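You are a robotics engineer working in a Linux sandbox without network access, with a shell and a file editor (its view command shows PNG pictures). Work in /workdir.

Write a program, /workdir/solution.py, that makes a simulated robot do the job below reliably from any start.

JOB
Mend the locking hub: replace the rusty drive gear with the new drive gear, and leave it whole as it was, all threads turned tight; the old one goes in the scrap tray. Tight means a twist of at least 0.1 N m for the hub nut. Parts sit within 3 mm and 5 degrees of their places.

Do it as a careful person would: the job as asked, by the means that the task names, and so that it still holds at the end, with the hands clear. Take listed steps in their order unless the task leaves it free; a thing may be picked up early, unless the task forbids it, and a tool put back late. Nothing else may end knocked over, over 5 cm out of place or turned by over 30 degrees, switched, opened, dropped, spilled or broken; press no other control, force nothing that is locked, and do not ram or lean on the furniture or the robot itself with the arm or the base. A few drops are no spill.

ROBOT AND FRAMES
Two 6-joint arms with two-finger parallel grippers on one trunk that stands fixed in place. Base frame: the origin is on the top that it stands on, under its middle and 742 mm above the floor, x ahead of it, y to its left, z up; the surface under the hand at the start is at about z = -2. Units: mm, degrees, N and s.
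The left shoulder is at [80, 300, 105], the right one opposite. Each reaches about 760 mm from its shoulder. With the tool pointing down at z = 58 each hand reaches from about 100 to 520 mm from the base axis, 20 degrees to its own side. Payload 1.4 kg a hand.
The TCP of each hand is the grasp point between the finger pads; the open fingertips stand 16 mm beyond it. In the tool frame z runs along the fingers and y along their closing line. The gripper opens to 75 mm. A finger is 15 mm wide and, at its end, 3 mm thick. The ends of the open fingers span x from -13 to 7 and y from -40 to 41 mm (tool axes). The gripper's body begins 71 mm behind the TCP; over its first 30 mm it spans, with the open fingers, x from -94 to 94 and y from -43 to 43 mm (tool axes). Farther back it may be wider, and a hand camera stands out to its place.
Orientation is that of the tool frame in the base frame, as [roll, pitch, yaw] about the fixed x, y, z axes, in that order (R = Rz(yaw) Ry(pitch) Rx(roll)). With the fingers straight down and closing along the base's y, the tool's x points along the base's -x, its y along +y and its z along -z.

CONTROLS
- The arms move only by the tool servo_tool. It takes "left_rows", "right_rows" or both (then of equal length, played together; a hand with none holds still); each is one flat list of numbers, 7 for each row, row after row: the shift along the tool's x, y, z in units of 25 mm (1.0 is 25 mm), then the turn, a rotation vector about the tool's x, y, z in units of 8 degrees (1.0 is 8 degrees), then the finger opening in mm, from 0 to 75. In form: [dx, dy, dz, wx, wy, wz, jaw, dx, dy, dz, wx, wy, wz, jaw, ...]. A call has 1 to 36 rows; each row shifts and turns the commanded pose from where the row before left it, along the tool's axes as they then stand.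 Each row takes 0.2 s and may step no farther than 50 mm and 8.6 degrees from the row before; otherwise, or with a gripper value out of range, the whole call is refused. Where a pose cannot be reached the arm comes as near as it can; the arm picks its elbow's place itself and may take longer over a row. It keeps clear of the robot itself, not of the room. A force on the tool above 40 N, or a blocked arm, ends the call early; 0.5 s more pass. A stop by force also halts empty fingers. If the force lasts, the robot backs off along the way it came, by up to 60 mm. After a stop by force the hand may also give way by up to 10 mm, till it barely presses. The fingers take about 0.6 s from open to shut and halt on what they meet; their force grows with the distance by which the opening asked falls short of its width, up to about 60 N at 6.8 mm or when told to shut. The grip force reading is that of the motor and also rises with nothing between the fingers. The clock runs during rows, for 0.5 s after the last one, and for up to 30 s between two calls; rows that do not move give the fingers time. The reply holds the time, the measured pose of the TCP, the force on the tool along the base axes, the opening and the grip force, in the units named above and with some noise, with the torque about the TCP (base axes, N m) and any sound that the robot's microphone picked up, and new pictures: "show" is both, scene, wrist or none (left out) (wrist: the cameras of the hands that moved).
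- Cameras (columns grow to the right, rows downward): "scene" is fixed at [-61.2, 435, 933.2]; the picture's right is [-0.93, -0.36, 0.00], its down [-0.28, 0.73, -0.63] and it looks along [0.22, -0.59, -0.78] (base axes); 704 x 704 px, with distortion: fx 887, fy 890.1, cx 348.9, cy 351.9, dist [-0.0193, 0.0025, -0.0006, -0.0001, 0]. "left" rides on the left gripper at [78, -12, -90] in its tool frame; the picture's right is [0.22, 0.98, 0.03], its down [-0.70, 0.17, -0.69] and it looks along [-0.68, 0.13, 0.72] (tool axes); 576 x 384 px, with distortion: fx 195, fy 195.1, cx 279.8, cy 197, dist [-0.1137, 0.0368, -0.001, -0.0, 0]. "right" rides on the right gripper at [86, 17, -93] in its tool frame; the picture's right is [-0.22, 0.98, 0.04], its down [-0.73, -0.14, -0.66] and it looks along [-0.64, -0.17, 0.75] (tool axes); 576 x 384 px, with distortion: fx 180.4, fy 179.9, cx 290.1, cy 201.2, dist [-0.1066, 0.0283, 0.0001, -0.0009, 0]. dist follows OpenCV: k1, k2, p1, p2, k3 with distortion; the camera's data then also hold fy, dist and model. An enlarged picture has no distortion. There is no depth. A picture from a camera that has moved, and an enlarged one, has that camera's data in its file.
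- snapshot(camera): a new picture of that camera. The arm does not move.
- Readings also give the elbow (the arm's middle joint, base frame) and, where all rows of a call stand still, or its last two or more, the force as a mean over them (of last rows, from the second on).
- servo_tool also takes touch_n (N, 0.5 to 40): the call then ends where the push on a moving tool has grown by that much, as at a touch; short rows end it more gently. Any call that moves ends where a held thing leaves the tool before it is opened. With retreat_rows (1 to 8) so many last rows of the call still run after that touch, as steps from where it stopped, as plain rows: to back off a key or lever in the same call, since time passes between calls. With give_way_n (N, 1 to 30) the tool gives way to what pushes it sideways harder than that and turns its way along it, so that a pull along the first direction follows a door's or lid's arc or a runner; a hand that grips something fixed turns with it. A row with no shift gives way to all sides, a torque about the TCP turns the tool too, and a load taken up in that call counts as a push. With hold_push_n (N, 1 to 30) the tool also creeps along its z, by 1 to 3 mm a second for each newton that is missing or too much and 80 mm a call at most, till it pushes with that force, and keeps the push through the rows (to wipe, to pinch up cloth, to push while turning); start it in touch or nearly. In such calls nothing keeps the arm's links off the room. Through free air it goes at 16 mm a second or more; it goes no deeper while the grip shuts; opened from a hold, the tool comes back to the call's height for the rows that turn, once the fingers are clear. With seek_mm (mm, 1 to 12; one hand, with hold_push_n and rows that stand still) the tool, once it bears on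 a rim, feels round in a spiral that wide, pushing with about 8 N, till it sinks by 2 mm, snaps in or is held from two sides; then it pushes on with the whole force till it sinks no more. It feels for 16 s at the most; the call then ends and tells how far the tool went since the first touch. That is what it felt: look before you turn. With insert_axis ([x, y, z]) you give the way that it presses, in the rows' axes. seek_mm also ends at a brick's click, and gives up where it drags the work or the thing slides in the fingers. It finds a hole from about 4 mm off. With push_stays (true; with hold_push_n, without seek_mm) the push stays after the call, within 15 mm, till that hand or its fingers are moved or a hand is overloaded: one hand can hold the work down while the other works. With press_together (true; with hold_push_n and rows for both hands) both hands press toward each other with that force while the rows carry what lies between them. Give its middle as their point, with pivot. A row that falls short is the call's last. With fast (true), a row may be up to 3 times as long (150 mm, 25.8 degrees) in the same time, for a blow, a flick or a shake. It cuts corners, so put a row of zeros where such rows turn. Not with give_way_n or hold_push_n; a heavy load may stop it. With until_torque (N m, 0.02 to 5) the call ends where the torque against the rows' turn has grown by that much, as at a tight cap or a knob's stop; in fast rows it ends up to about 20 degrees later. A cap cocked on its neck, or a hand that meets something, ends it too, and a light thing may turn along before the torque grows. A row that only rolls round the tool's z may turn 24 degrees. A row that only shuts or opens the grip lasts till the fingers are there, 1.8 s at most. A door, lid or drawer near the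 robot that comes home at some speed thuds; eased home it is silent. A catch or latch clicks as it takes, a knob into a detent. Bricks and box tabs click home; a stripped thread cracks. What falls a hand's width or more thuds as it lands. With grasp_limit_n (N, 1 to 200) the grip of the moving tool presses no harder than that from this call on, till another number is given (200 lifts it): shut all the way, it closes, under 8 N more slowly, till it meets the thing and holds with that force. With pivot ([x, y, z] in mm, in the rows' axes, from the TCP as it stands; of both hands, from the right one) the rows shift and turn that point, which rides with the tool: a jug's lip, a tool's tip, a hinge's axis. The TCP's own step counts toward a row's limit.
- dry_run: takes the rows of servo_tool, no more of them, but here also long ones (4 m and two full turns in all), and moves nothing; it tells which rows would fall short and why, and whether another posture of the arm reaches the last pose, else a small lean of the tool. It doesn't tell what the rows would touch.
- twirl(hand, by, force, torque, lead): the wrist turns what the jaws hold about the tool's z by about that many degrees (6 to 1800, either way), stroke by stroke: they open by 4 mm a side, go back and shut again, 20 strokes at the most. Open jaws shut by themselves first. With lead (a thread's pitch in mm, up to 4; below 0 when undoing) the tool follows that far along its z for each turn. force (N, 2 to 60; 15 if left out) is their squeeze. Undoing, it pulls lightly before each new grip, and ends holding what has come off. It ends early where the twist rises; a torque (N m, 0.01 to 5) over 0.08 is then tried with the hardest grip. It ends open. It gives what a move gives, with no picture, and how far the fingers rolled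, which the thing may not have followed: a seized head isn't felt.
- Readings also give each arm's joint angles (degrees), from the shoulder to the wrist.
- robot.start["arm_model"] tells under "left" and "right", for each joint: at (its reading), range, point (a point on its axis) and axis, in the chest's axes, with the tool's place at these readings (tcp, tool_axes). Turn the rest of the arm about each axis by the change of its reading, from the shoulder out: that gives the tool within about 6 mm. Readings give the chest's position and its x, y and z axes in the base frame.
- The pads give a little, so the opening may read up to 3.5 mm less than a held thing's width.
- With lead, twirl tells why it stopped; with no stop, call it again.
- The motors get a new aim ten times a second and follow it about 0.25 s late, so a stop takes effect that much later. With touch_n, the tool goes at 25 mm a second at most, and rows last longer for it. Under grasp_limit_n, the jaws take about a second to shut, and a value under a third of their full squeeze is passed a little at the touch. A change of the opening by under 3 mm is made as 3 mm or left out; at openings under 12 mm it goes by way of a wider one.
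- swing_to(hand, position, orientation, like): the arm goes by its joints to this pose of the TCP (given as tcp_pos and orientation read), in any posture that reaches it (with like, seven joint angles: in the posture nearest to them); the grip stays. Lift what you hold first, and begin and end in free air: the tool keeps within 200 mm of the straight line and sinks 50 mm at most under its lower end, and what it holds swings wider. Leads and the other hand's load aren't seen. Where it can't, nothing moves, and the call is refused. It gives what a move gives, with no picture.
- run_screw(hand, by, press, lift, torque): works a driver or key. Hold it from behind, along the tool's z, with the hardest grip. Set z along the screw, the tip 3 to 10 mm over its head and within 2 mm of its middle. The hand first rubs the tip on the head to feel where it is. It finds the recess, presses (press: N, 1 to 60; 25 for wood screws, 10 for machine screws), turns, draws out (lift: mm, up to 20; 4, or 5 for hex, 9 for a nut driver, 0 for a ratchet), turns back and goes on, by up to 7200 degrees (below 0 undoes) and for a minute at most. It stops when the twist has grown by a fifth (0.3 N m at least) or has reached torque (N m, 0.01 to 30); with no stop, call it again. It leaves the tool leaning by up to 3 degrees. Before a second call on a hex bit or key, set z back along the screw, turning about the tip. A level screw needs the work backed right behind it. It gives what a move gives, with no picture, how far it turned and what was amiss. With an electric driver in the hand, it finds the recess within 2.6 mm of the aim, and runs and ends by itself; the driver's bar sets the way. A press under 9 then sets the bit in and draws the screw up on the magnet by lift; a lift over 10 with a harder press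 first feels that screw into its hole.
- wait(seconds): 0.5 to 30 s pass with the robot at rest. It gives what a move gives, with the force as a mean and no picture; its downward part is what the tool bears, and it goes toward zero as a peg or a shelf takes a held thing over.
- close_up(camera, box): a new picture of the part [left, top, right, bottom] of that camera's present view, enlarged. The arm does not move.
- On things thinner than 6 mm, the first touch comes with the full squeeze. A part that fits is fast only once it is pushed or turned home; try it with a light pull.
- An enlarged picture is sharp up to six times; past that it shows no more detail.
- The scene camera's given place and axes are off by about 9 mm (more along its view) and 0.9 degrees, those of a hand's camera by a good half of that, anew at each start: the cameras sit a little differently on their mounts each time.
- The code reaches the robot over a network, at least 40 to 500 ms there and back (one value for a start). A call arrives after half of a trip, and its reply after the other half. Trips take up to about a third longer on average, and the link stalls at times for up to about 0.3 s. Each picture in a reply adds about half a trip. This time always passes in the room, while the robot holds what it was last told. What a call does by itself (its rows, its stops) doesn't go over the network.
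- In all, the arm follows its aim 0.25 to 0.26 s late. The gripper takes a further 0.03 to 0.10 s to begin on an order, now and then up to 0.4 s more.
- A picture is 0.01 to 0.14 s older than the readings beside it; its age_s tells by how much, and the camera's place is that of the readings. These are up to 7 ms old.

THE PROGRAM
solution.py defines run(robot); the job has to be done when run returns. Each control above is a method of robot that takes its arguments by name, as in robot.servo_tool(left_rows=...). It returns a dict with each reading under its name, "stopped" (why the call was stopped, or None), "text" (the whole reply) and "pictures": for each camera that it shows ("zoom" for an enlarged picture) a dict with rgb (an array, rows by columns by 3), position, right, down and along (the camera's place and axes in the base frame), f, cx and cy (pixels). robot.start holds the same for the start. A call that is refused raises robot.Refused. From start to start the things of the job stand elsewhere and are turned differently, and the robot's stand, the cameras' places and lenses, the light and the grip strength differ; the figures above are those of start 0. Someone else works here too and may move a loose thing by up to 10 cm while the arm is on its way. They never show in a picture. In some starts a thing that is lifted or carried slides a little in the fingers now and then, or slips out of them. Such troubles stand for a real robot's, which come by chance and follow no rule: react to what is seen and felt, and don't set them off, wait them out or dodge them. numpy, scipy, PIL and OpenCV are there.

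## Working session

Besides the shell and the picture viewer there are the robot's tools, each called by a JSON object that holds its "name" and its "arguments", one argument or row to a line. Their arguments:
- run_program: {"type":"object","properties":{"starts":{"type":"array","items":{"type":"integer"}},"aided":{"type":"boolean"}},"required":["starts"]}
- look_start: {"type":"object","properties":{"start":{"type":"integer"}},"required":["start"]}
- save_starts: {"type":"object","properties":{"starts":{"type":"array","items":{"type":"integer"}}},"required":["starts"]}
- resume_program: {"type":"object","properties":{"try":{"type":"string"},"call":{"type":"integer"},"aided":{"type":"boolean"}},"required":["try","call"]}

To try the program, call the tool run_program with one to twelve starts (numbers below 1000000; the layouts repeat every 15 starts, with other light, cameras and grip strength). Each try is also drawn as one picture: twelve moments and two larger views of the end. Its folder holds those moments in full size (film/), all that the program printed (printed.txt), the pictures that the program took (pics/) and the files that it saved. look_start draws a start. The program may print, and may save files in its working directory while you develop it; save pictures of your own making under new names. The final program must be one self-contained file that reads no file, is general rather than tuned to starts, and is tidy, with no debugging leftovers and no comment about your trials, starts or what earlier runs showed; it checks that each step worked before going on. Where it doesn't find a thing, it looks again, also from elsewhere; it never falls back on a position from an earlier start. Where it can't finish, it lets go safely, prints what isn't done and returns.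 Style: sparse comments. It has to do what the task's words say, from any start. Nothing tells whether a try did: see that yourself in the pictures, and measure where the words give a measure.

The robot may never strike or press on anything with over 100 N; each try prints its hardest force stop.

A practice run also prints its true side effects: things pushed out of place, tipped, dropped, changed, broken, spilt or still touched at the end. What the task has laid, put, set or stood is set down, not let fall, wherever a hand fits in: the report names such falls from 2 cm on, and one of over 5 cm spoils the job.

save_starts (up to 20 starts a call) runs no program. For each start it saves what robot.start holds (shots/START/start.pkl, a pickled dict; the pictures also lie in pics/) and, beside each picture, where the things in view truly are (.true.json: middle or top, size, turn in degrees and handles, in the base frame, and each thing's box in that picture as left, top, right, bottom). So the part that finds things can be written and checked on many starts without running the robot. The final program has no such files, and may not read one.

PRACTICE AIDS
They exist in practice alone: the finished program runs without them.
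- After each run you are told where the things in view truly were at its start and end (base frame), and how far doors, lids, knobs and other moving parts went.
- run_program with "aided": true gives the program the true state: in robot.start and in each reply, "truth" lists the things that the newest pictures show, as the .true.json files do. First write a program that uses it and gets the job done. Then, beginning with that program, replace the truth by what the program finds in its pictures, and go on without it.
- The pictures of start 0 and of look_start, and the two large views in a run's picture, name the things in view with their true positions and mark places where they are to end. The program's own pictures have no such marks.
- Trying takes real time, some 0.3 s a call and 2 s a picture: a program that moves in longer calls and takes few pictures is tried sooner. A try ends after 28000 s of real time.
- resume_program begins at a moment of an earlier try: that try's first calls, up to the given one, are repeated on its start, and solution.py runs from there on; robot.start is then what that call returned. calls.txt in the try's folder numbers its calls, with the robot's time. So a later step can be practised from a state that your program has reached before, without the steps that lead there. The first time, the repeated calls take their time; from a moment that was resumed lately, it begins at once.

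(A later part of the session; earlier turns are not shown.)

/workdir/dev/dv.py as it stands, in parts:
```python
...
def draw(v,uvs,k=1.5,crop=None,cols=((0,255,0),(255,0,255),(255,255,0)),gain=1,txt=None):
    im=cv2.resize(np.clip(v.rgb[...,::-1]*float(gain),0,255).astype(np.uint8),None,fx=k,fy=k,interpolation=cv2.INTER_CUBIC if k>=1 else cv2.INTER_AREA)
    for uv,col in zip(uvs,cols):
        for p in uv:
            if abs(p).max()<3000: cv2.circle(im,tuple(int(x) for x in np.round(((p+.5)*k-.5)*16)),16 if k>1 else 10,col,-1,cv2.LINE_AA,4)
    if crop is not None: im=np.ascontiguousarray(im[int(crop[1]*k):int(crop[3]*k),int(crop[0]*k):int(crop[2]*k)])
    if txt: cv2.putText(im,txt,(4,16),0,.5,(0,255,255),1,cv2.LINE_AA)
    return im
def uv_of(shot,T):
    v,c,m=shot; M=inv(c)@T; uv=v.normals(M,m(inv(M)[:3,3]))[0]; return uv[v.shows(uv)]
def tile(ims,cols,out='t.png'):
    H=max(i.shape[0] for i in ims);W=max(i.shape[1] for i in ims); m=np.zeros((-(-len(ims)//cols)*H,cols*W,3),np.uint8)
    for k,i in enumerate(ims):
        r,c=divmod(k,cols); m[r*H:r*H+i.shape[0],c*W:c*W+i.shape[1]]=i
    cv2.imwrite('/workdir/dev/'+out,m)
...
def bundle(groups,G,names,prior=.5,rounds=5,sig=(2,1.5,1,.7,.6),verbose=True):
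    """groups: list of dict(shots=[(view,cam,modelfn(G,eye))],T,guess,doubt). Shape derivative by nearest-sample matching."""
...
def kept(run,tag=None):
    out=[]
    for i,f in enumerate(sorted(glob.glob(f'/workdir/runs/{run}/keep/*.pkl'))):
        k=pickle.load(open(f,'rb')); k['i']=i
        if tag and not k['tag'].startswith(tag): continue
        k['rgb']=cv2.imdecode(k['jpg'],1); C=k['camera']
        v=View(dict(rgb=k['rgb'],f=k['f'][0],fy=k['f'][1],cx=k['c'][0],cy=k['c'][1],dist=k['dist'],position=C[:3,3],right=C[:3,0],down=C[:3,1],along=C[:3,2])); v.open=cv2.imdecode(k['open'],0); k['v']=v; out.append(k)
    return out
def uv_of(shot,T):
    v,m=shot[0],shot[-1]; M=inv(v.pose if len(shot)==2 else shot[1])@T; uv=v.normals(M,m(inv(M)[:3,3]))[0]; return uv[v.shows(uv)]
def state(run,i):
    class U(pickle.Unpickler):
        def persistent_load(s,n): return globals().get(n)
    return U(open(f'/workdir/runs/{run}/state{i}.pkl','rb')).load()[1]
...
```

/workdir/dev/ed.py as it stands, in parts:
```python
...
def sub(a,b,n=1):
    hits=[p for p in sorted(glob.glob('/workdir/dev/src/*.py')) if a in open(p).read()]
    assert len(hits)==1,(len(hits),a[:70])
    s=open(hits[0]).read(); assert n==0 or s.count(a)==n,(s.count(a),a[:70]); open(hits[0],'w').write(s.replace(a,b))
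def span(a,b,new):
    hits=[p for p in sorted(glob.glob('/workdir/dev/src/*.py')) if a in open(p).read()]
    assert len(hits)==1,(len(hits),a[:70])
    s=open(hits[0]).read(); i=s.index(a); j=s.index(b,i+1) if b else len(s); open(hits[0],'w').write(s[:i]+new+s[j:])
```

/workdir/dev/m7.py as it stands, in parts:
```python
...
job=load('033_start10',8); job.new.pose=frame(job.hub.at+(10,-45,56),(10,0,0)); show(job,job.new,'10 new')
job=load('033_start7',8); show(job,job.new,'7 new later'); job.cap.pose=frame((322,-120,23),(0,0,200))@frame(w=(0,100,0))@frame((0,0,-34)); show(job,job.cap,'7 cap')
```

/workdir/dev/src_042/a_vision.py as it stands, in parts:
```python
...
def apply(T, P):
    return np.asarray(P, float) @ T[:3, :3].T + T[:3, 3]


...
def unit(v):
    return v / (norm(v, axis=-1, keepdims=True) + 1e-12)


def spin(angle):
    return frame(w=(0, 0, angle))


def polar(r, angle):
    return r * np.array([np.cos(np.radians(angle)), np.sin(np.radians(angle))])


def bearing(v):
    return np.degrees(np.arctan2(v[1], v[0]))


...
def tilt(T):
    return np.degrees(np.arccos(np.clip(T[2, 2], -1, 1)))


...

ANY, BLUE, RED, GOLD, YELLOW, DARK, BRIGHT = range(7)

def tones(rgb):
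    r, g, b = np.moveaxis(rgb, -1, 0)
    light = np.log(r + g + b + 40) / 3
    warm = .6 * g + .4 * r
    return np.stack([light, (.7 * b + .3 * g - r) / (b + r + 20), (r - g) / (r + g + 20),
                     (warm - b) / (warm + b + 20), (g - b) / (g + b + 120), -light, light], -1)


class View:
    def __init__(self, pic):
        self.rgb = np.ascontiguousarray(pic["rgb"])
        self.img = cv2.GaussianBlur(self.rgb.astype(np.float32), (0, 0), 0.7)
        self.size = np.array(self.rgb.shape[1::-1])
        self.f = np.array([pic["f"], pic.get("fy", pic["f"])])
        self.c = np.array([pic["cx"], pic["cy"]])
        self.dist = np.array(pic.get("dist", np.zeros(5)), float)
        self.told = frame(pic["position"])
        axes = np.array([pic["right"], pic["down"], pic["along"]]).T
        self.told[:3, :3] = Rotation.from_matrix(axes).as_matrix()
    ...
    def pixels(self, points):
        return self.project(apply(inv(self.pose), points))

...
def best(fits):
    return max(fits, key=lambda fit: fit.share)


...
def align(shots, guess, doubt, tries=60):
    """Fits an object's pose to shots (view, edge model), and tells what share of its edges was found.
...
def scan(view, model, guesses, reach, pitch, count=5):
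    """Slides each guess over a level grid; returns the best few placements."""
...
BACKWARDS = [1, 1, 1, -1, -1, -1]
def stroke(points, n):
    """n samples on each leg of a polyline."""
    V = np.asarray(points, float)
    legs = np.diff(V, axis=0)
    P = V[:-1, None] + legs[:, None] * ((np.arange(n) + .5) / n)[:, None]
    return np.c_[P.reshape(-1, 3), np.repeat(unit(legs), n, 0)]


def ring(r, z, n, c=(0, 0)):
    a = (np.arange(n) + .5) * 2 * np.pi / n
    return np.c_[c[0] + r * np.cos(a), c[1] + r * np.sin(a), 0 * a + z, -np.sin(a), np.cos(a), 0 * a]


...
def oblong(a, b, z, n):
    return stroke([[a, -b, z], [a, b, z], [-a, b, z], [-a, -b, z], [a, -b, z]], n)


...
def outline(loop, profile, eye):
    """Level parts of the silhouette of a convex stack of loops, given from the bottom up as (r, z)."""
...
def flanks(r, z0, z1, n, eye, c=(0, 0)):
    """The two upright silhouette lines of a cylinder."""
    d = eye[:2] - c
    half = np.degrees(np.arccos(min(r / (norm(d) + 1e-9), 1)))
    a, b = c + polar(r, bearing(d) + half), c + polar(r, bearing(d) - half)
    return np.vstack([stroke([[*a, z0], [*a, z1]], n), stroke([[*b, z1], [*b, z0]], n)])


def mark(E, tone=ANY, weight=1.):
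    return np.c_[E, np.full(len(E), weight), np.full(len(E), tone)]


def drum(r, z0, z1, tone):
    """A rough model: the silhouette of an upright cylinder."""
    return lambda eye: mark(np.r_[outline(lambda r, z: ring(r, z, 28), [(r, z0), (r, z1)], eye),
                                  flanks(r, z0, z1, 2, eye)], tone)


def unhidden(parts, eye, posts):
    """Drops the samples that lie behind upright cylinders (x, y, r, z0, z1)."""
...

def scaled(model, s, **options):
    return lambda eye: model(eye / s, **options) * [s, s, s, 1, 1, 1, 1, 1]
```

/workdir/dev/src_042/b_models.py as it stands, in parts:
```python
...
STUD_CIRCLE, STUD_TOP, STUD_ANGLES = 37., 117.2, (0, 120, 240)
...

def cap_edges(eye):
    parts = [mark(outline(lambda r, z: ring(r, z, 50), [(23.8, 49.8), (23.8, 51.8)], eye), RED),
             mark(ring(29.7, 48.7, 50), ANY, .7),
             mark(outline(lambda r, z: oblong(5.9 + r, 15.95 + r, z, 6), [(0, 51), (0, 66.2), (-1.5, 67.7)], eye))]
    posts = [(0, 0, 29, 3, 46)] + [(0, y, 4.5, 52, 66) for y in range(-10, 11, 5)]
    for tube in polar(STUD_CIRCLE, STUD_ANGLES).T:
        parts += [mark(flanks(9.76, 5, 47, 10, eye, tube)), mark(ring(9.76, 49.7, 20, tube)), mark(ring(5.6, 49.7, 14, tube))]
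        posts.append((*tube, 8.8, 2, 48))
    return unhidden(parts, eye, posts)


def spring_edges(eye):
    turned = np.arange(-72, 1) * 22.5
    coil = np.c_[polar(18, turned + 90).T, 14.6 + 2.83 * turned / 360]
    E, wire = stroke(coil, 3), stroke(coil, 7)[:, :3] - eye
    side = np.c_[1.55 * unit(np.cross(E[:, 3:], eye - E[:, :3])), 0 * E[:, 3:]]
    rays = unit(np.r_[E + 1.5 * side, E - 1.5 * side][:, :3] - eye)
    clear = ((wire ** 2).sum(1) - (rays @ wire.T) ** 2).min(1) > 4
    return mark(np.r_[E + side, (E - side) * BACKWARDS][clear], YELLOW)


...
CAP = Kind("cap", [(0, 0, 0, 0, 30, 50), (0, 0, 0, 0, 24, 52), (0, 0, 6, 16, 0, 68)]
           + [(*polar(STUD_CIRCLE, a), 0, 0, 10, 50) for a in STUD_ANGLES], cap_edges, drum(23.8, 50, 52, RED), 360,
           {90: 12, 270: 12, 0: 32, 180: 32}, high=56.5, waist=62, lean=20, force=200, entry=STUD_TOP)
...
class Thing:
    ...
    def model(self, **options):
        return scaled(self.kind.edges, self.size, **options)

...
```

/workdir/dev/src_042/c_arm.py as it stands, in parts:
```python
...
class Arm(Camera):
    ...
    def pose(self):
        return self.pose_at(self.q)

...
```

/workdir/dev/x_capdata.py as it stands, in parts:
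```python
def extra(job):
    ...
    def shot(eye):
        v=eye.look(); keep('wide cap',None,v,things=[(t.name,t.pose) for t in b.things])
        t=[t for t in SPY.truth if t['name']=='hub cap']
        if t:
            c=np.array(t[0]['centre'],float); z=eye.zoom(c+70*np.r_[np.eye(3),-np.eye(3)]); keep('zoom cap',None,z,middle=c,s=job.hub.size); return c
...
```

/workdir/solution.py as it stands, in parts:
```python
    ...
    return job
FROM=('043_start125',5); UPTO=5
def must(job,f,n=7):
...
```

View /workdir/dev/t.png

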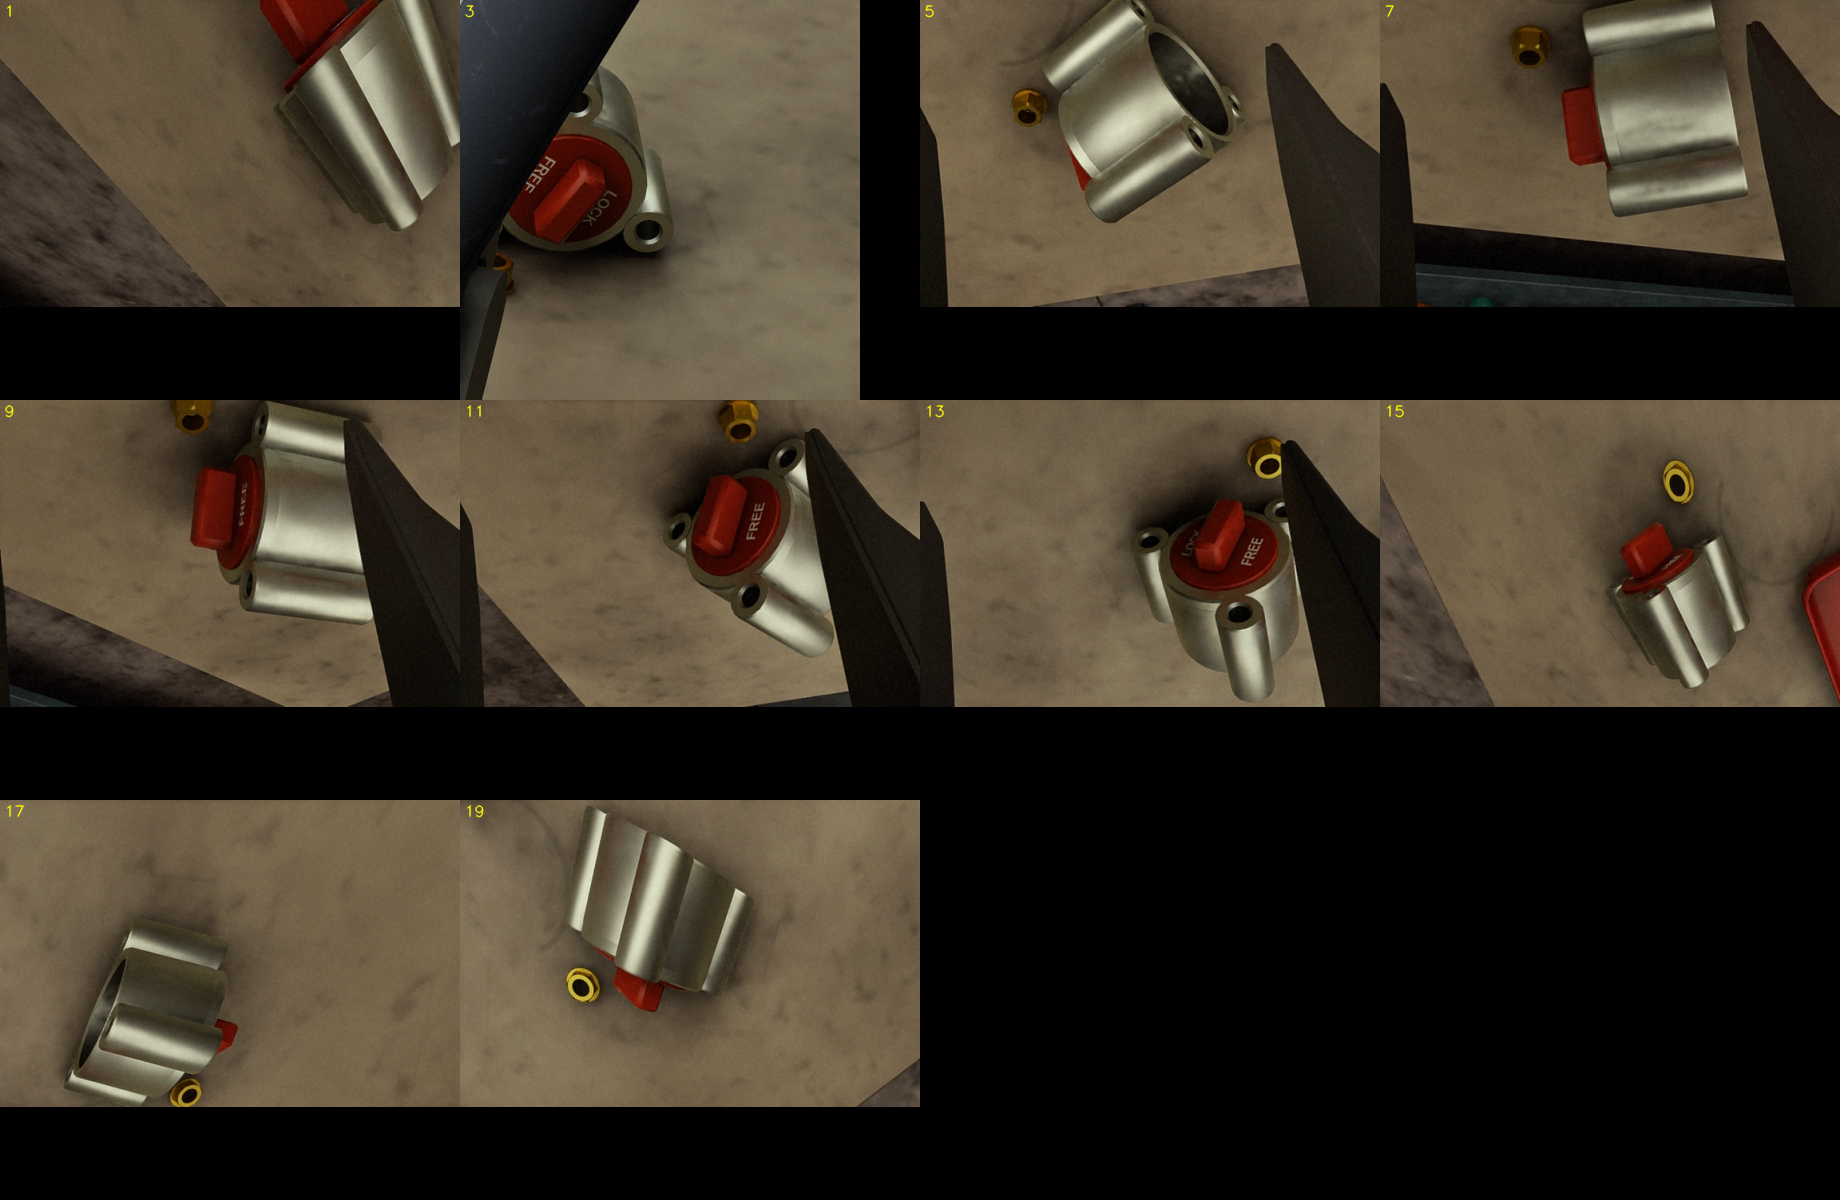

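```bash
cd /workdir/dev; sed -n 1,14p src/b_models.py; cat ed.py; cat > c1.py <<'E'
from dv import *
G=dict(R=29.7,zt=48.7,zb=0.,bore=25.5,r=9.76,hole=5.6,tb=0.,tt=49.7)
def capm(G,eye):
    handle = lambda r, z, n=6: oblong(5.9 + r, 15.95 + r, z, n)
    parts = [mark(outline(lambda r, z: ring(r, z, 50), [(23.8, 49.8), (23.8, 51.8)], eye), RED),
             mark(outline(handle, [(0, 51), (0, 66.2), (-1.5, 67.7)], eye)),
             mark(np.r_[ring(G['R'], G['zt'], 50), ring(G['R'], G['zb'], 50), flanks(G['R'], 2, 47, 10, eye)], ANY, .7)]
    parts += [mark(stroke([[x, y, 53], [x, y, 66]], 4)) for x in (-5.6, 5.6) for y in (-15.6, 15.6) if (eye[0] / x > 1) != (eye[1] / y > 1)]
    parts += [mark(ring(G['bore'], G['zb'], 40), DARK)] * bool(eye[2] < -10)
    posts = [(0, 0, 29, .5, 48.2)] + [(0, y, 4.5, 52, 66) for y in range(-10, 11, 5)]
    for tube in polar(STUD_CIRCLE, STUD_ANGLES).T:
        parts += [mark(np.r_[flanks(G['r'], 5, 47, 10, eye, tube), ring(G['r'], G['tt'], 20, tube), ring(G['r'], G['tb'], 16, tube)])]
        parts += [mark(ring(G['hole'], G['tt'] if eye[2] > 0 else G['tb'], 14, tube))] * bool(abs(eye[2] - 25) > 35)
        posts.append((*tube, 8.8, .5, 49.2))
    return unhidden(parts, eye, posts)
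if __name__=='__main__':
    K=kept('044_start125','zoom'); ims=[]; groups=[]
    for k in K:
        t=Thing(CAP._replace(edges=lambda e:capm(G,e)),np.eye(4),k['s']); v=k['v']; t0=time.time(); model=t.model()
        lies=[l@spin(a) for l in t.lies(k['middle'],{90:40}) for a in (60,180,300)]
        fit=best(align([(v,model)],h.pose,[4,4,4,4,4,4],40) for h in scan(v,model,lies,21,3,6))
        print(k['i'],round(fit.share,2),apply(fit.pose,(0,0,t.height/2)),tilt(fit.pose).round(1),bearing(fit.pose[:3,2]).round(1),fit.pose[2,:2],round(time.time()-t0,1))
        ims.append(draw(v,[uv_of((v,model),fit.pose)],k=min(460/v.size[0],400/v.size[1]),txt=f"{k['i']} {fit.share:.2f}"))
        s=k['s']
        if fit.share>.3: groups.append(dict(shots=[(v,v.pose,lambda G,e,s=s:capm(G,e/s)*[s,s,s,1,1,1,1,1])],T=fit.pose,guess=fit.pose,doubt=[2,2,2,2,2,2]))
    tile(ims,4)
    print(bundle(groups,G,list(G)))
E
python3 c1.py
```

```text
# Sizes of the hub and its parts at scale 1. Each frame has its origin under the thing's middle.
STUD_CIRCLE, STUD_TOP, STUD_ANGLES = 37., 117.2, (0, 120, 240)
BODY_TOP, GEAR_SEAT, SPRING_SEAT, SHAFT_TOP, CAP_TOP = 53., 54.8, 78.2, 93.4, 103.
NUT_HEIGHT, PITCH, THREAD_TOP = 11., 1.25, 112.5


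def finger_edges(eye, jaw):
    outer = [[5.55, 24.2, -50.9], [5.75, 14, -26.9], [5.6, 7.77, -11.73], [5.62, 3, 15]]
    tip = [[6.38, 2.3, 14.66], [6.38, 1.1, 14.66]]
    back = [[5.6, 0, 15.3], [-5.17, 0, 15.4], [-17.3, 0, 1.9], [-31.1, .96, -13.3], [-44.9, 1.88, -28.6]]
    front = [[5.6, 0, 15.3], [5.6, 0, 2], [5.6, 2.28, -35]]
    parts = []
    for side in (1, -1):
import glob
def sub(a,b,n=1):
    hits=[p for p in sorted(glob.glob('/workdir/dev/src/*.py')) if a in open(p).read()]
    assert len(hits)==1,(len(hits),a[:70])
    s=open(hits[0]).read(); assert n==0 or s.count(a)==n,(s.count(a),a[:70]); open(hits[0],'w').write(s.replace(a,b))
def span(a,b,new):
    hits=[p for p in sorted(glob.glob('/workdir/dev/src/*.py')) if a in open(p).read()]
    assert len(hits)==1,(len(hits),a[:70])
    s=open(hits[0]).read(); i=s.index(a); j=s.index(b,i+1) if b else len(s); open(hits[0],'w').write(s[:i]+new+s[j:])
1 0.28 [ 116.45 -570.8    10.44] 89.8 120.9 [-0.44 -0.9 ] 0.9
3 0.14 [ 117.02 -579.72   10.4 ] 92.7 62.2 [-0.56 -0.83] 1.0
5 0.15 [  87.32 -577.04   15.19] 90.1 -153.8 [-0.47 -0.88] 0.9
7 0.39 [ 111.77 -579.17   11.13] 92.2 126.3 [1.   0.02] 0.9
9 0.4 [ 123.51 -571.06   19.98] 90.6 122.5 [-0.47  0.88] 0.9
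11 0.17 [ 118.11 -587.34   12.26] 94.5 -178.5 [ 1.   -0.02] 0.9
13 0.27 [ 118.59 -586.61   15.86] 91.1 -144.8 [ 1.   -0.01] 0.8
15 0.21 [ 115.6  -566.27   11.88] 91.3 174.2 [-0.48  0.88] 0.8
17 0.23 [  93.23 -568.96   15.73] 90.0 -149.5 [-0.44  0.9 ] 0.9
19 0.21 [ 120.47 -556.09   15.38] 88.8 28.8 [-0.53 -0.85] 0.9
round 0 share 0.505 max step 0.12
round 1 share 0.51 max step 0.05
round 2 share 0.515 max step 0.04
round 3 share 0.513 max step 0.05
round 4 share 0.511 max step 0.04
{'R': 29.86, 'zt': 48.95, 'zb': -0.0, 'bore': 25.5, 'r': 9.71, 'hole': 5.58, 'tb': 0.04, 'tt': 49.83}
[0.13 0.1  0.18 0.5  0.07 0.1  0.18 0.09]
```

View /workdir/dev/t.png

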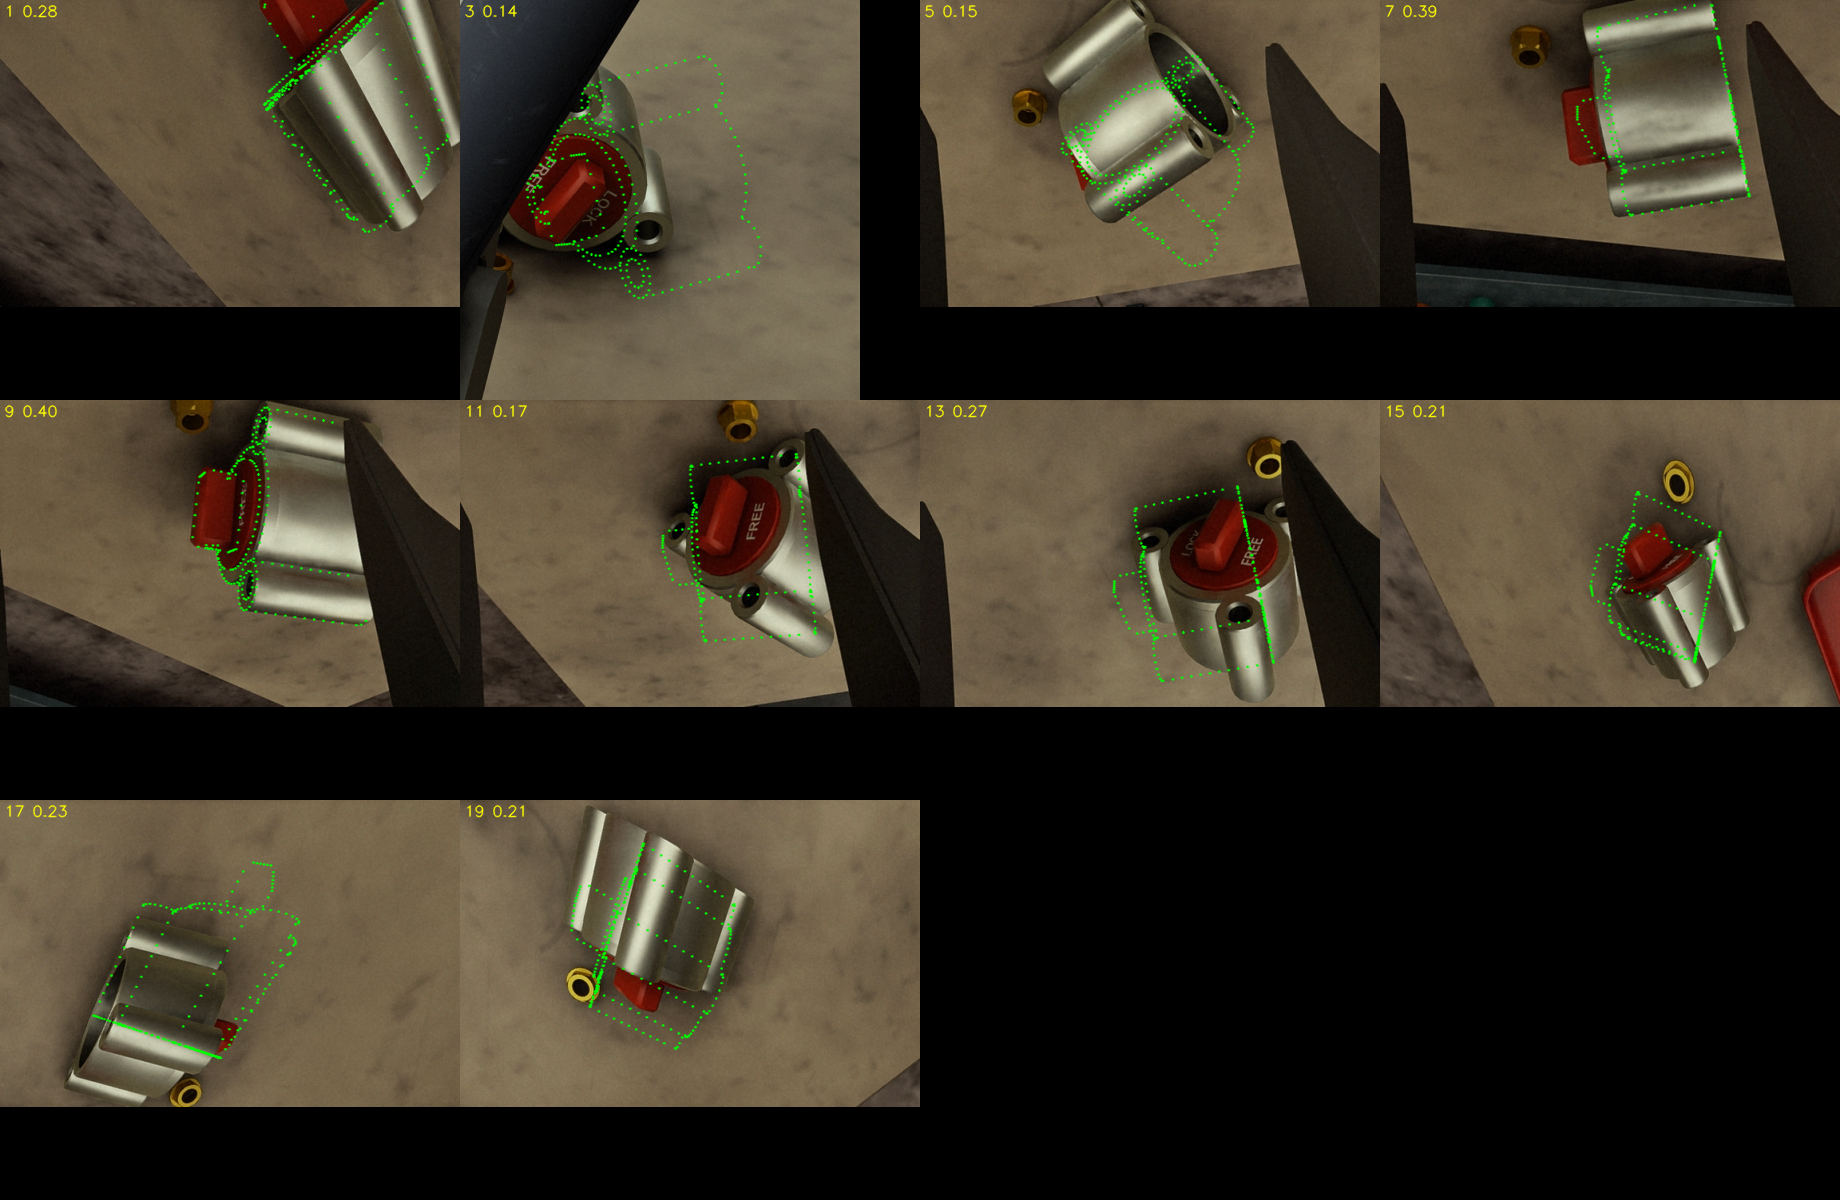

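```bash
cd /workdir/dev; sed -n '/^# -* edge/,/^def ring/p' src/a_vision.py; cat > c1.py <<'E'
from dv import *
G=dict(R=29.7,zt=48.7,zb=0.,bore=25.5,r=9.76,hole=5.6,tb=0.,tt=49.7,hx=5.9,hy=15.95,hb=4.5,sy=5.8)
def thinned(E,eye,pitch):
    return E[np.sort(np.unique(np.round(unit(E[:, :3] - eye) * norm(eye) / pitch), axis=0, return_index=True)[1])]
TUBES=polar(STUD_CIRCLE, STUD_ANGLES).T
POSTS=[(0, 0, 29.2, .3, 48.4)] + [(0, y, 4.9, 52, 66) for y in range(-10, 11, 5)]+[(*tube, 9.2, .3, 49.4) for tube in TUBES]
def red(G,eye):
    a,b=G['hx'],G['hy']
    parts=[outline(lambda r, z: oblong(a + r, b + r, z, 8), [(0, 51), (0, 66.2), (-1.5, 67.7)], eye)]
    parts += [stroke([[x, y, 53], [x, y, 66]][::1 if (eye[0]/x>1)==(x*y>0) else -1], 5) for x in (.3-a, a-.3) for y in (.3-b, b-.3) if (eye[0] / x > 1) != (eye[1] / y > 1)]
    return outline(lambda r, z: ring(r, z, 50), [(23.8, 49.8), (23.8, 51.8)], eye),np.vstack(parts)
def metal(G,eye):
    return np.vstack([np.r_[ring(r, zt, n, c), ring(r, zb, n, c), flanks(r, 2, 47, 14, eye, c)] for c,r,zb,zt,n in [((0,0),G['R'],G['zb'],G['zt'],56)]+[(c,G['r'],G['tb'],G['tt'],20) for c in TUBES]])
def capm(G,eye,thin=True):
    dial,handle=red(G,eye)
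    parts = [mark(dial, RED),mark(handle),mark(metal(G,eye))]
    parts += [mark(ring(G['bore'], G['zb'], 40), ANY)] * bool(eye[2] < -10)
    for tube in TUBES:
        parts += [mark(ring(*((G['hole'], G['tt']) if eye[2] > 0 else (G['hb'],G['tb'])), 14, tube))] * bool(abs(eye[2] - 25) > 35)
    E=unhidden(parts, eye, POSTS)
    return thinned(E,eye,2.5) if thin else E
def rough(eye):
    dial,handle=red(G,eye)
    E=np.r_[metal(G,eye),handle]; E=np.r_[E,E*BACKWARDS]
    out=2*unit(np.cross(E[:, 3:], eye - E[:, :3]))
    beyond=np.c_[2*(E[:,:3]+out)-eye,E]
    E=unhidden([beyond],eye,POSTS)[:,3:]
    E[E[:,2]<50]*=BACKWARDS
    return thinned(mark(np.r_[E,unhidden([dial],eye,POSTS)],RED),eye,4)
if __name__=='__main__':
    K=kept('044_start125','zoom'); ims=[]; groups=[]
    for k in K:
        t=Thing(CAP._replace(edges=lambda e:capm(G,e)),np.eye(4),k['s']); v=k['v']; t0=time.time(); model=t.model(); rm=scaled(rough,t.size)
        lies=[l@spin(a) for l in t.lies(k['middle'],{90:30}) for a in (60,180,300)]
        H=scan(v,rm,lies,24,6,4)
        fit=best(align([(v,model)],h.pose,[5,5,5,5,5,5],200) for h in H)
        print(k['i'],round(H[0].share,2),round(fit.share,2),apply(fit.pose,(0,0,t.height/2)),tilt(fit.pose).round(1),bearing(fit.pose[:3,2]).round(1),fit.pose[2,:2],round(time.time()-t0,1))
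        ims.append(draw(v,[uv_of((v,model),fit.pose),uv_of((v,rm),H[0].pose)],k=min(460/v.size[0],400/v.size[1]),txt=f"{k['i']} {fit.share:.2f}"))
        s=k['s']
        if fit.share>.3: groups.append(dict(shots=[(v,v.pose,lambda G,e,s=s:capm(G,e/s,False)*[s,s,s,1,1,1,1,1])],T=fit.pose,guess=fit.pose,doubt=[2,2,2,2,2,2]))
    tile(ims,4)
    print(bundle(groups,G,list(G),prior=1.5,rounds=7,sig=(4,3,2,1.5,1,.7)))
E
python3 c1.py
```

```text
# ---------------------------------------------------------------- edge models
# An edge sample is a point, its tangent, a weight and the tone on its inner (left) side.

BACKWARDS = [1, 1, 1, -1, -1, -1]


def stroke(points, n):
    """n samples on each leg of a polyline."""
    V = np.asarray(points, float)
    legs = np.diff(V, axis=0)
    P = V[:-1, None] + legs[:, None] * ((np.arange(n) + .5) / n)[:, None]
    return np.c_[P.reshape(-1, 3), np.repeat(unit(legs), n, 0)]


def ring(r, z, n, c=(0, 0)):
1 0.14 0.28 [ 113.27 -591.7    21.09] 90.3 -57.0 [ 1.   -0.04] 0.5
3 0.15 0.08 [  83.94 -543.68   14.31] 92.5 -81.7 [ 1.   -0.06] 0.5
5 0.2 0.47 [ 124.08 -564.13   20.91] 91.3 123.4 [-0.49  0.87] 0.5
7 0.25 0.37 [ 109.09 -571.44    9.66] 89.0 120.5 [-0.52  0.85] 0.5
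9 0.25 0.57 [ 127.84 -564.43   25.24] 90.4 123.2 [-0.46  0.89] 0.5
11 0.15 0.39 [ 126.58 -580.11   13.46] 88.1 119.8 [-0.53 -0.85] 0.5
13 0.19 0.08 [  74.66 -565.18   17.61] 89.6 -89.0 [-0.5   0.86] 0.5
15 0.15 0.5 [ 128.45 -563.23   23.72] 90.4 123.9 [-0.46  0.89] 0.5
17 0.12 0.51 [ 125.2  -561.63   25.84] 89.8 123.2 [-0.45  0.89] 0.5
19 0.17 0.58 [ 124.59 -565.12   26.09] 90.7 123.2 [-0.45  0.9 ] 0.5
round 0 share 0.588 max step 0.27
round 1 share 0.598 max step 0.15
round 2 share 0.606 max step 0.18
round 3 share 0.608 max step 0.13
round 4 share 0.612 max step 0.31
round 5 share 0.606 max step 0.19
round 6 share 0.6 max step 0.16
{'R': 29.9, 'zt': 48.62, 'zb': 0.08, 'bore': 26.67, 'r': 9.69, 'hole': 5.52, 'tb': 0.27, 'tt': 49.85, 'hx': 5.56, 'hy': 15.71, 'hb': 4.63, 'sy': 5.8}
[0.04 0.05 0.09 0.1  0.02 0.06 0.09 0.05 0.07 0.08 0.13 1.5 ]
```

View /workdir/dev/t.png

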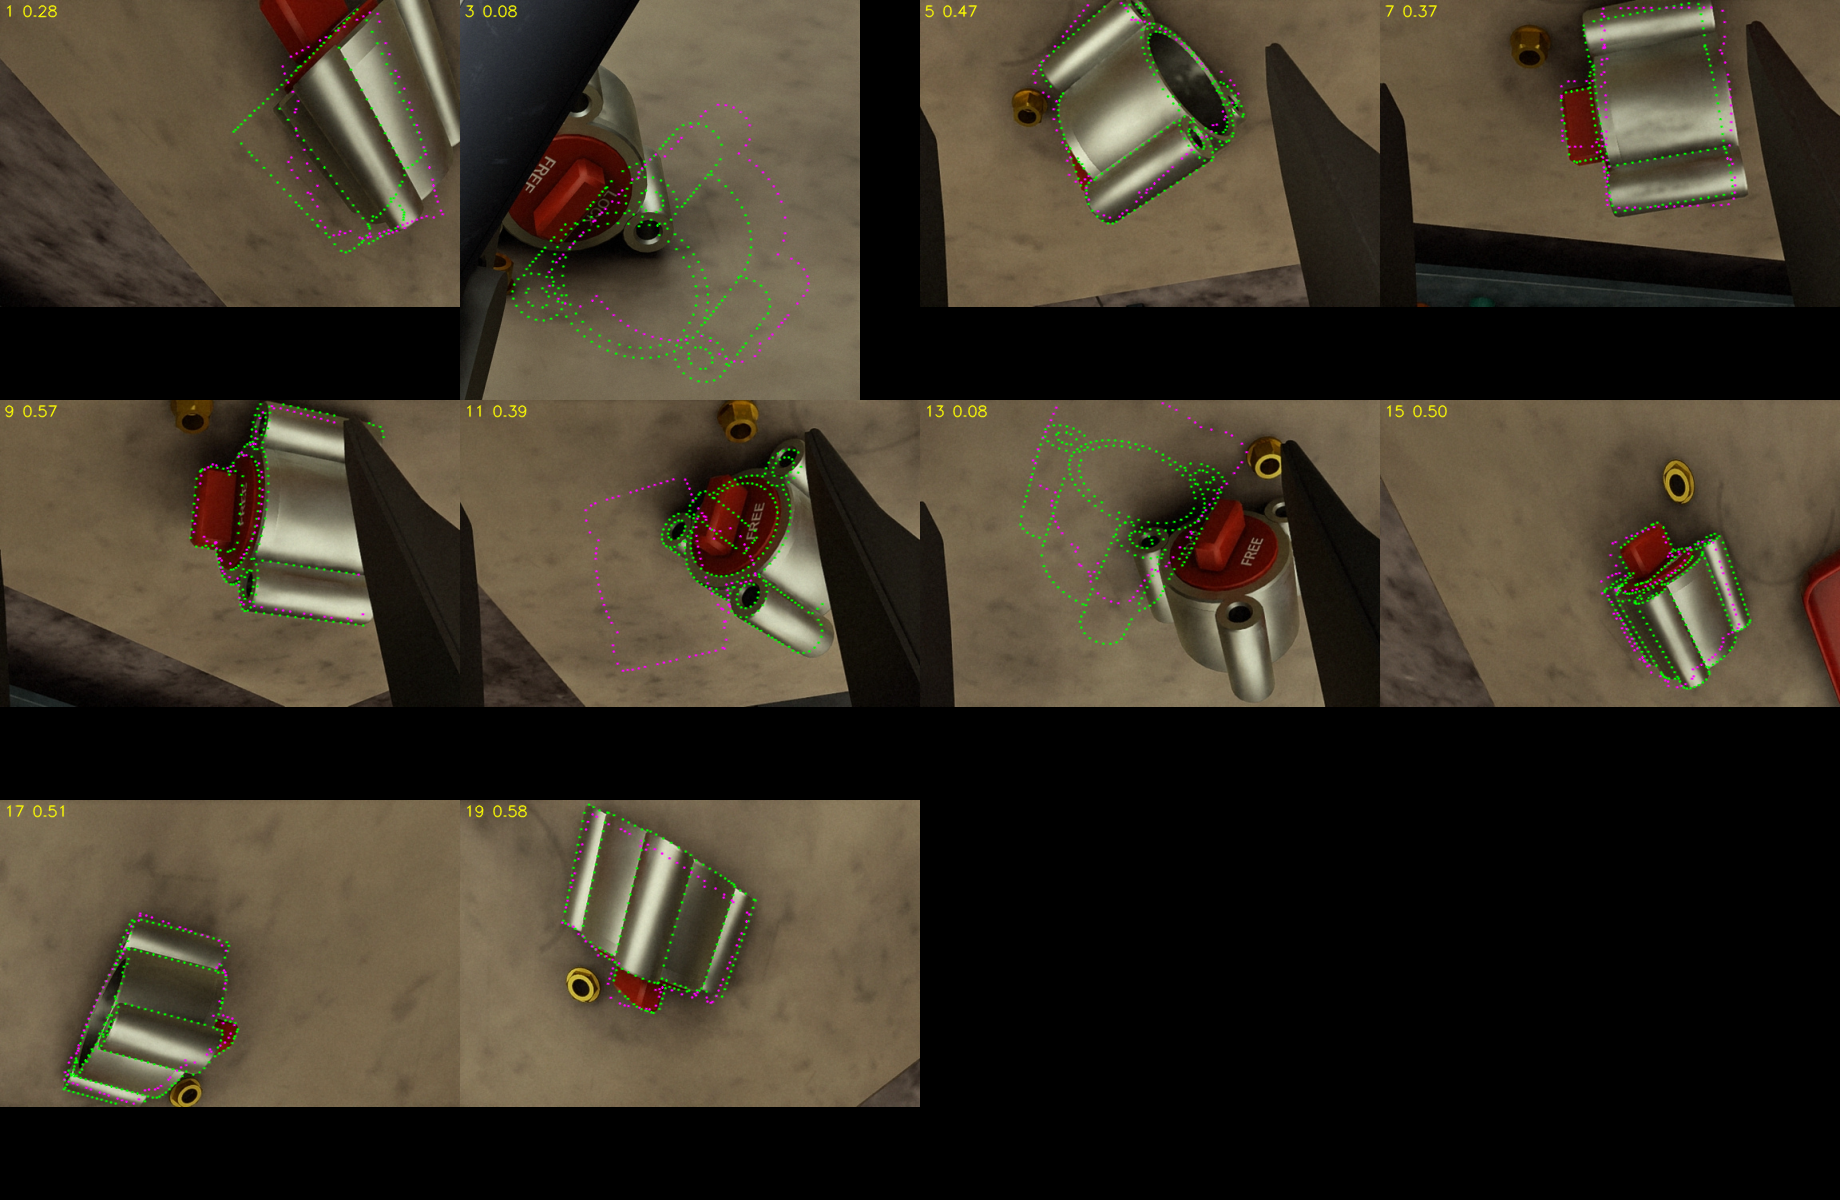

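```bash
cd /workdir/dev; python3 - <<'E'
from ed import *
sub("ANY, BLUE, RED, GOLD, YELLOW, DARK, BRIGHT = range(7)","ANY, BLUE, RED, GOLD, YELLOW, DARK, BRIGHT, STEEL = range(8)")
span("    warm = .6 * g + .4 * r\n","\n\nclass View",'''    warm, red = .6 * g + .4 * r, (r - g) / (r + g + 20)
    steel = 4 * np.maximum(np.percentile(red[::2, ::2], 70) - red - .01, 0)
    return np.stack([light, (.7 * b + .3 * g - r) / (b + r + 20), red,
                     (warm - b) / (warm + b + 20), (g - b) / (g + b + 120), -light, light, steel], -1)
''')
sub('''def scaled(model, s, **options):''','''def skyline(E, eye, posts):
    """Keeps the samples that have none of these cylinders behind their outer side."""
    E = np.r_[E, E * BACKWARDS]
    outside = E[:, :3] + 2 * unit(np.cross(E[:, 3:], eye - E[:, :3]))
    return unhidden([np.c_[2 * outside - eye, E]], eye, posts)[:, 3:]


def thinned(E, eye, pitch):
    """Thins out samples that crowd together as the eye sees them."""
    return E[np.sort(np.unique(np.round(unit(E[:, :3] - eye) * norm(eye) / pitch), axis=0, return_index=True)[1])]


def scaled(model, s, **options):''')
span("def cap_edges(eye):","def spring_edges",'''TUBES = polar(STUD_CIRCLE, STUD_ANGLES).T
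CAP_POSTS = ([(0, 0, 29.2, .3, 48.4)] + [(*tube, 9.2, .3, 49.4) for tube in TUBES]
             + [(0, y, 4.9, 52, 66) for y in range(-10, 11, 5)])


def cap_lines(eye):
    """The edges of the cap's dial, of the dial's grip and of the metal, hidden ones included."""
    grip = [outline(lambda r, z: oblong(5.8 + r, 15.85 + r, z, 8), [(0, 51), (0, 66.2), (-1.5, 67.7)], eye)]
    grip += [stroke([[x, y, 53], [x, y, 66]], 5) for x in (-5.4, 5.4) for y in (-15.5, 15.5) if (eye[0] / x > 1) != (eye[1] / y > 1)]
    metal = [np.r_[ring(r, top, n, c), ring(r, .1, n, c), flanks(r, 2, 47, 12, eye, c)]
             for c, r, top, n in [((0, 0), 29.8, 48.7, 56)] + [(tube, 9.73, 49.8, 20) for tube in TUBES]]
    return outline(lambda r, z: ring(r, z, 50), [(23.8, 49.8), (23.8, 51.8)], eye), np.vstack(grip), np.vstack(metal)


def cap_edges(eye):
    dial, *plain = cap_lines(eye)
    if eye[2] > 60:
        plain += [ring(5.56, 49.8, 14, tube) for tube in TUBES]
    elif eye[2] < -10:
        plain += [ring(26.7, 0, 40)] + [ring(4.63, 0, 14, tube) for tube in TUBES]
    return thinned(unhidden([mark(dial, RED), mark(np.vstack(plain))], eye, CAP_POSTS), eye, 2.2)


def cap_rough(eye):
    dial, grip, metal = cap_lines(eye)
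    red = np.r_[unhidden([dial], eye, CAP_POSTS), skyline(grip, eye, CAP_POSTS)]
    return thinned(np.r_[mark(red, RED), mark(skyline(metal, eye, CAP_POSTS), STEEL)], eye, 5)


''')
sub("cap_edges, drum(23.8, 50, 52, RED), 360,","cap_edges, cap_rough, 360,")
E
cat > c2.py <<'E'
from dv import *
ims=[]
for run in ('044_start125','043_start113','033_start7','035_start12','035_start13','035_start2','035_start3'):
    j=state({'044_start125':'043_start125'}.get(run,run),3)
    for k in kept(run,'wide cap'):
        tr=[t for t in k['truth'] if t['name']=='hub cap']
        if not tr or tr[0]['centre'][2]<-50: continue
        c=np.array(tr[0]['centre']); t=Thing(CAP,np.eye(4),j.hub.size); v=k['v']; t0=time.time(); rm=scaled(cap_rough,t.size)
        lies=[l@spin(a) for l in t.lies(np.r_[c[:2],j.bench.level+29*t.size],{90:24}) for a in (60,180,300)]
        H=scan(v,rm,lies,144,float(sys.argv[1]),40); mid=lambda h:apply(h.pose,(0,0,t.height/2))
        near=[h for h in H if norm(mid(h)-mid(H[0]))>45][:1]
        txt=f"{run[9:]} {k['i']} {H[0].share:.2f} / {near[0].share if near else 0:.2f}"
        print(txt,(mid(H[0])-c).round(),round(time.time()-t0,1))
        uv=v.pixels(c); z=2*190/v.f[0]*norm(c-v.pose[:3,3])/250
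        im=draw(v,[uv_of((v,rm),h.pose) for h in H[:1]+near],k=z); im=cv2.copyMakeBorder(im,400,400,400,400,0); u,w=(uv*z+400).astype(int); im=im[max(w-150,0):w+150,max(u-150,0):u+150].copy(); cv2.putText(im,txt,(4,16),0,.5,(0,255,255),1); ims.append(im)
tile(ims,6)
E
python3 c2.py 4
```

```text
125 0 0.25 / 0.23 [  8. -44.   7.] 3.8
125 2 0.28 / 0.24 [40.  8.  7.] 4.1
125 4 0.36 / 0.00 [28.  4.  7.] 3.9
125 6 0.33 / 0.19 [ 36. -16.   7.] 4.0
125 8 0.42 / 0.18 [28.  0.  7.] 4.0
125 10 0.36 / 0.16 [28.  4.  7.] 4.1
125 12 0.41 / 0.15 [28.  4.  7.] 3.8
125 14 0.41 / 0.00 [28.  4.  7.] 3.6
125 16 0.26 / 0.16 [24.  8.  7.] 3.6
125 18 0.30 / 0.13 [28.  4.  7.] 3.6
113 77 0.33 / 0.26 [-28.  92.  -4.] 3.5
113 81 0.19 / 0.17 [ -8. 144.  -3.] 3.6
7 261 0.28 / 0.24 [-92.  -8.   6.] 3.8
7 265 0.33 / 0.30 [-92. -16.   6.] 3.6
12 129 0.47 / 0.00 [  8. -16.  -1.] 3.8
12 133 0.27 / 0.23 [ 8. -4. -1.] 3.5
13 98 0.27 / 0.14 [-8.  4. -5.] 3.7
13 100 0.18 / 0.17 [-4. 28. -5.] 3.5
2 161 0.36 / 0.17 [ 0. -4.  5.] 3.9
2 163 0.37 / 0.00 [ 4. -4.  5.] 3.8
2 165 0.15 / 0.09 [ -84. -144.    5.] 3.7Traceback (most recent call last):
  File "/workdir/dev/c2.py", line 15, in <module>
    im=draw(v,[uv_of((v,rm),h.pose) for h in H[:1]+near],k=z); im=cv2.copyMakeBorder(im,400,400,400,400,0); u,w=(uv*z+400).astype(int); im=im[max(w-150,0):w+150,max(u-150,0):u+150].copy(); cv2.putText(im,txt,(4,16),0,.5,(0,255,255),1); ims.append(im)
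                                                                                                                                                                                             ~~~~~~~~~~~^^^^^^^^^^^^^^^^^^^^^^^^^^^^^^^^^^
cv2.error: OpenCV(4.12.0) :-1: error: (-5:Bad argument) in function 'putText'
> Overload resolution failed:
>  - Layout of the output array img is incompatible with cv::Mat
>  - Expected Ptr<cv::UMat> for argument 'img'
```

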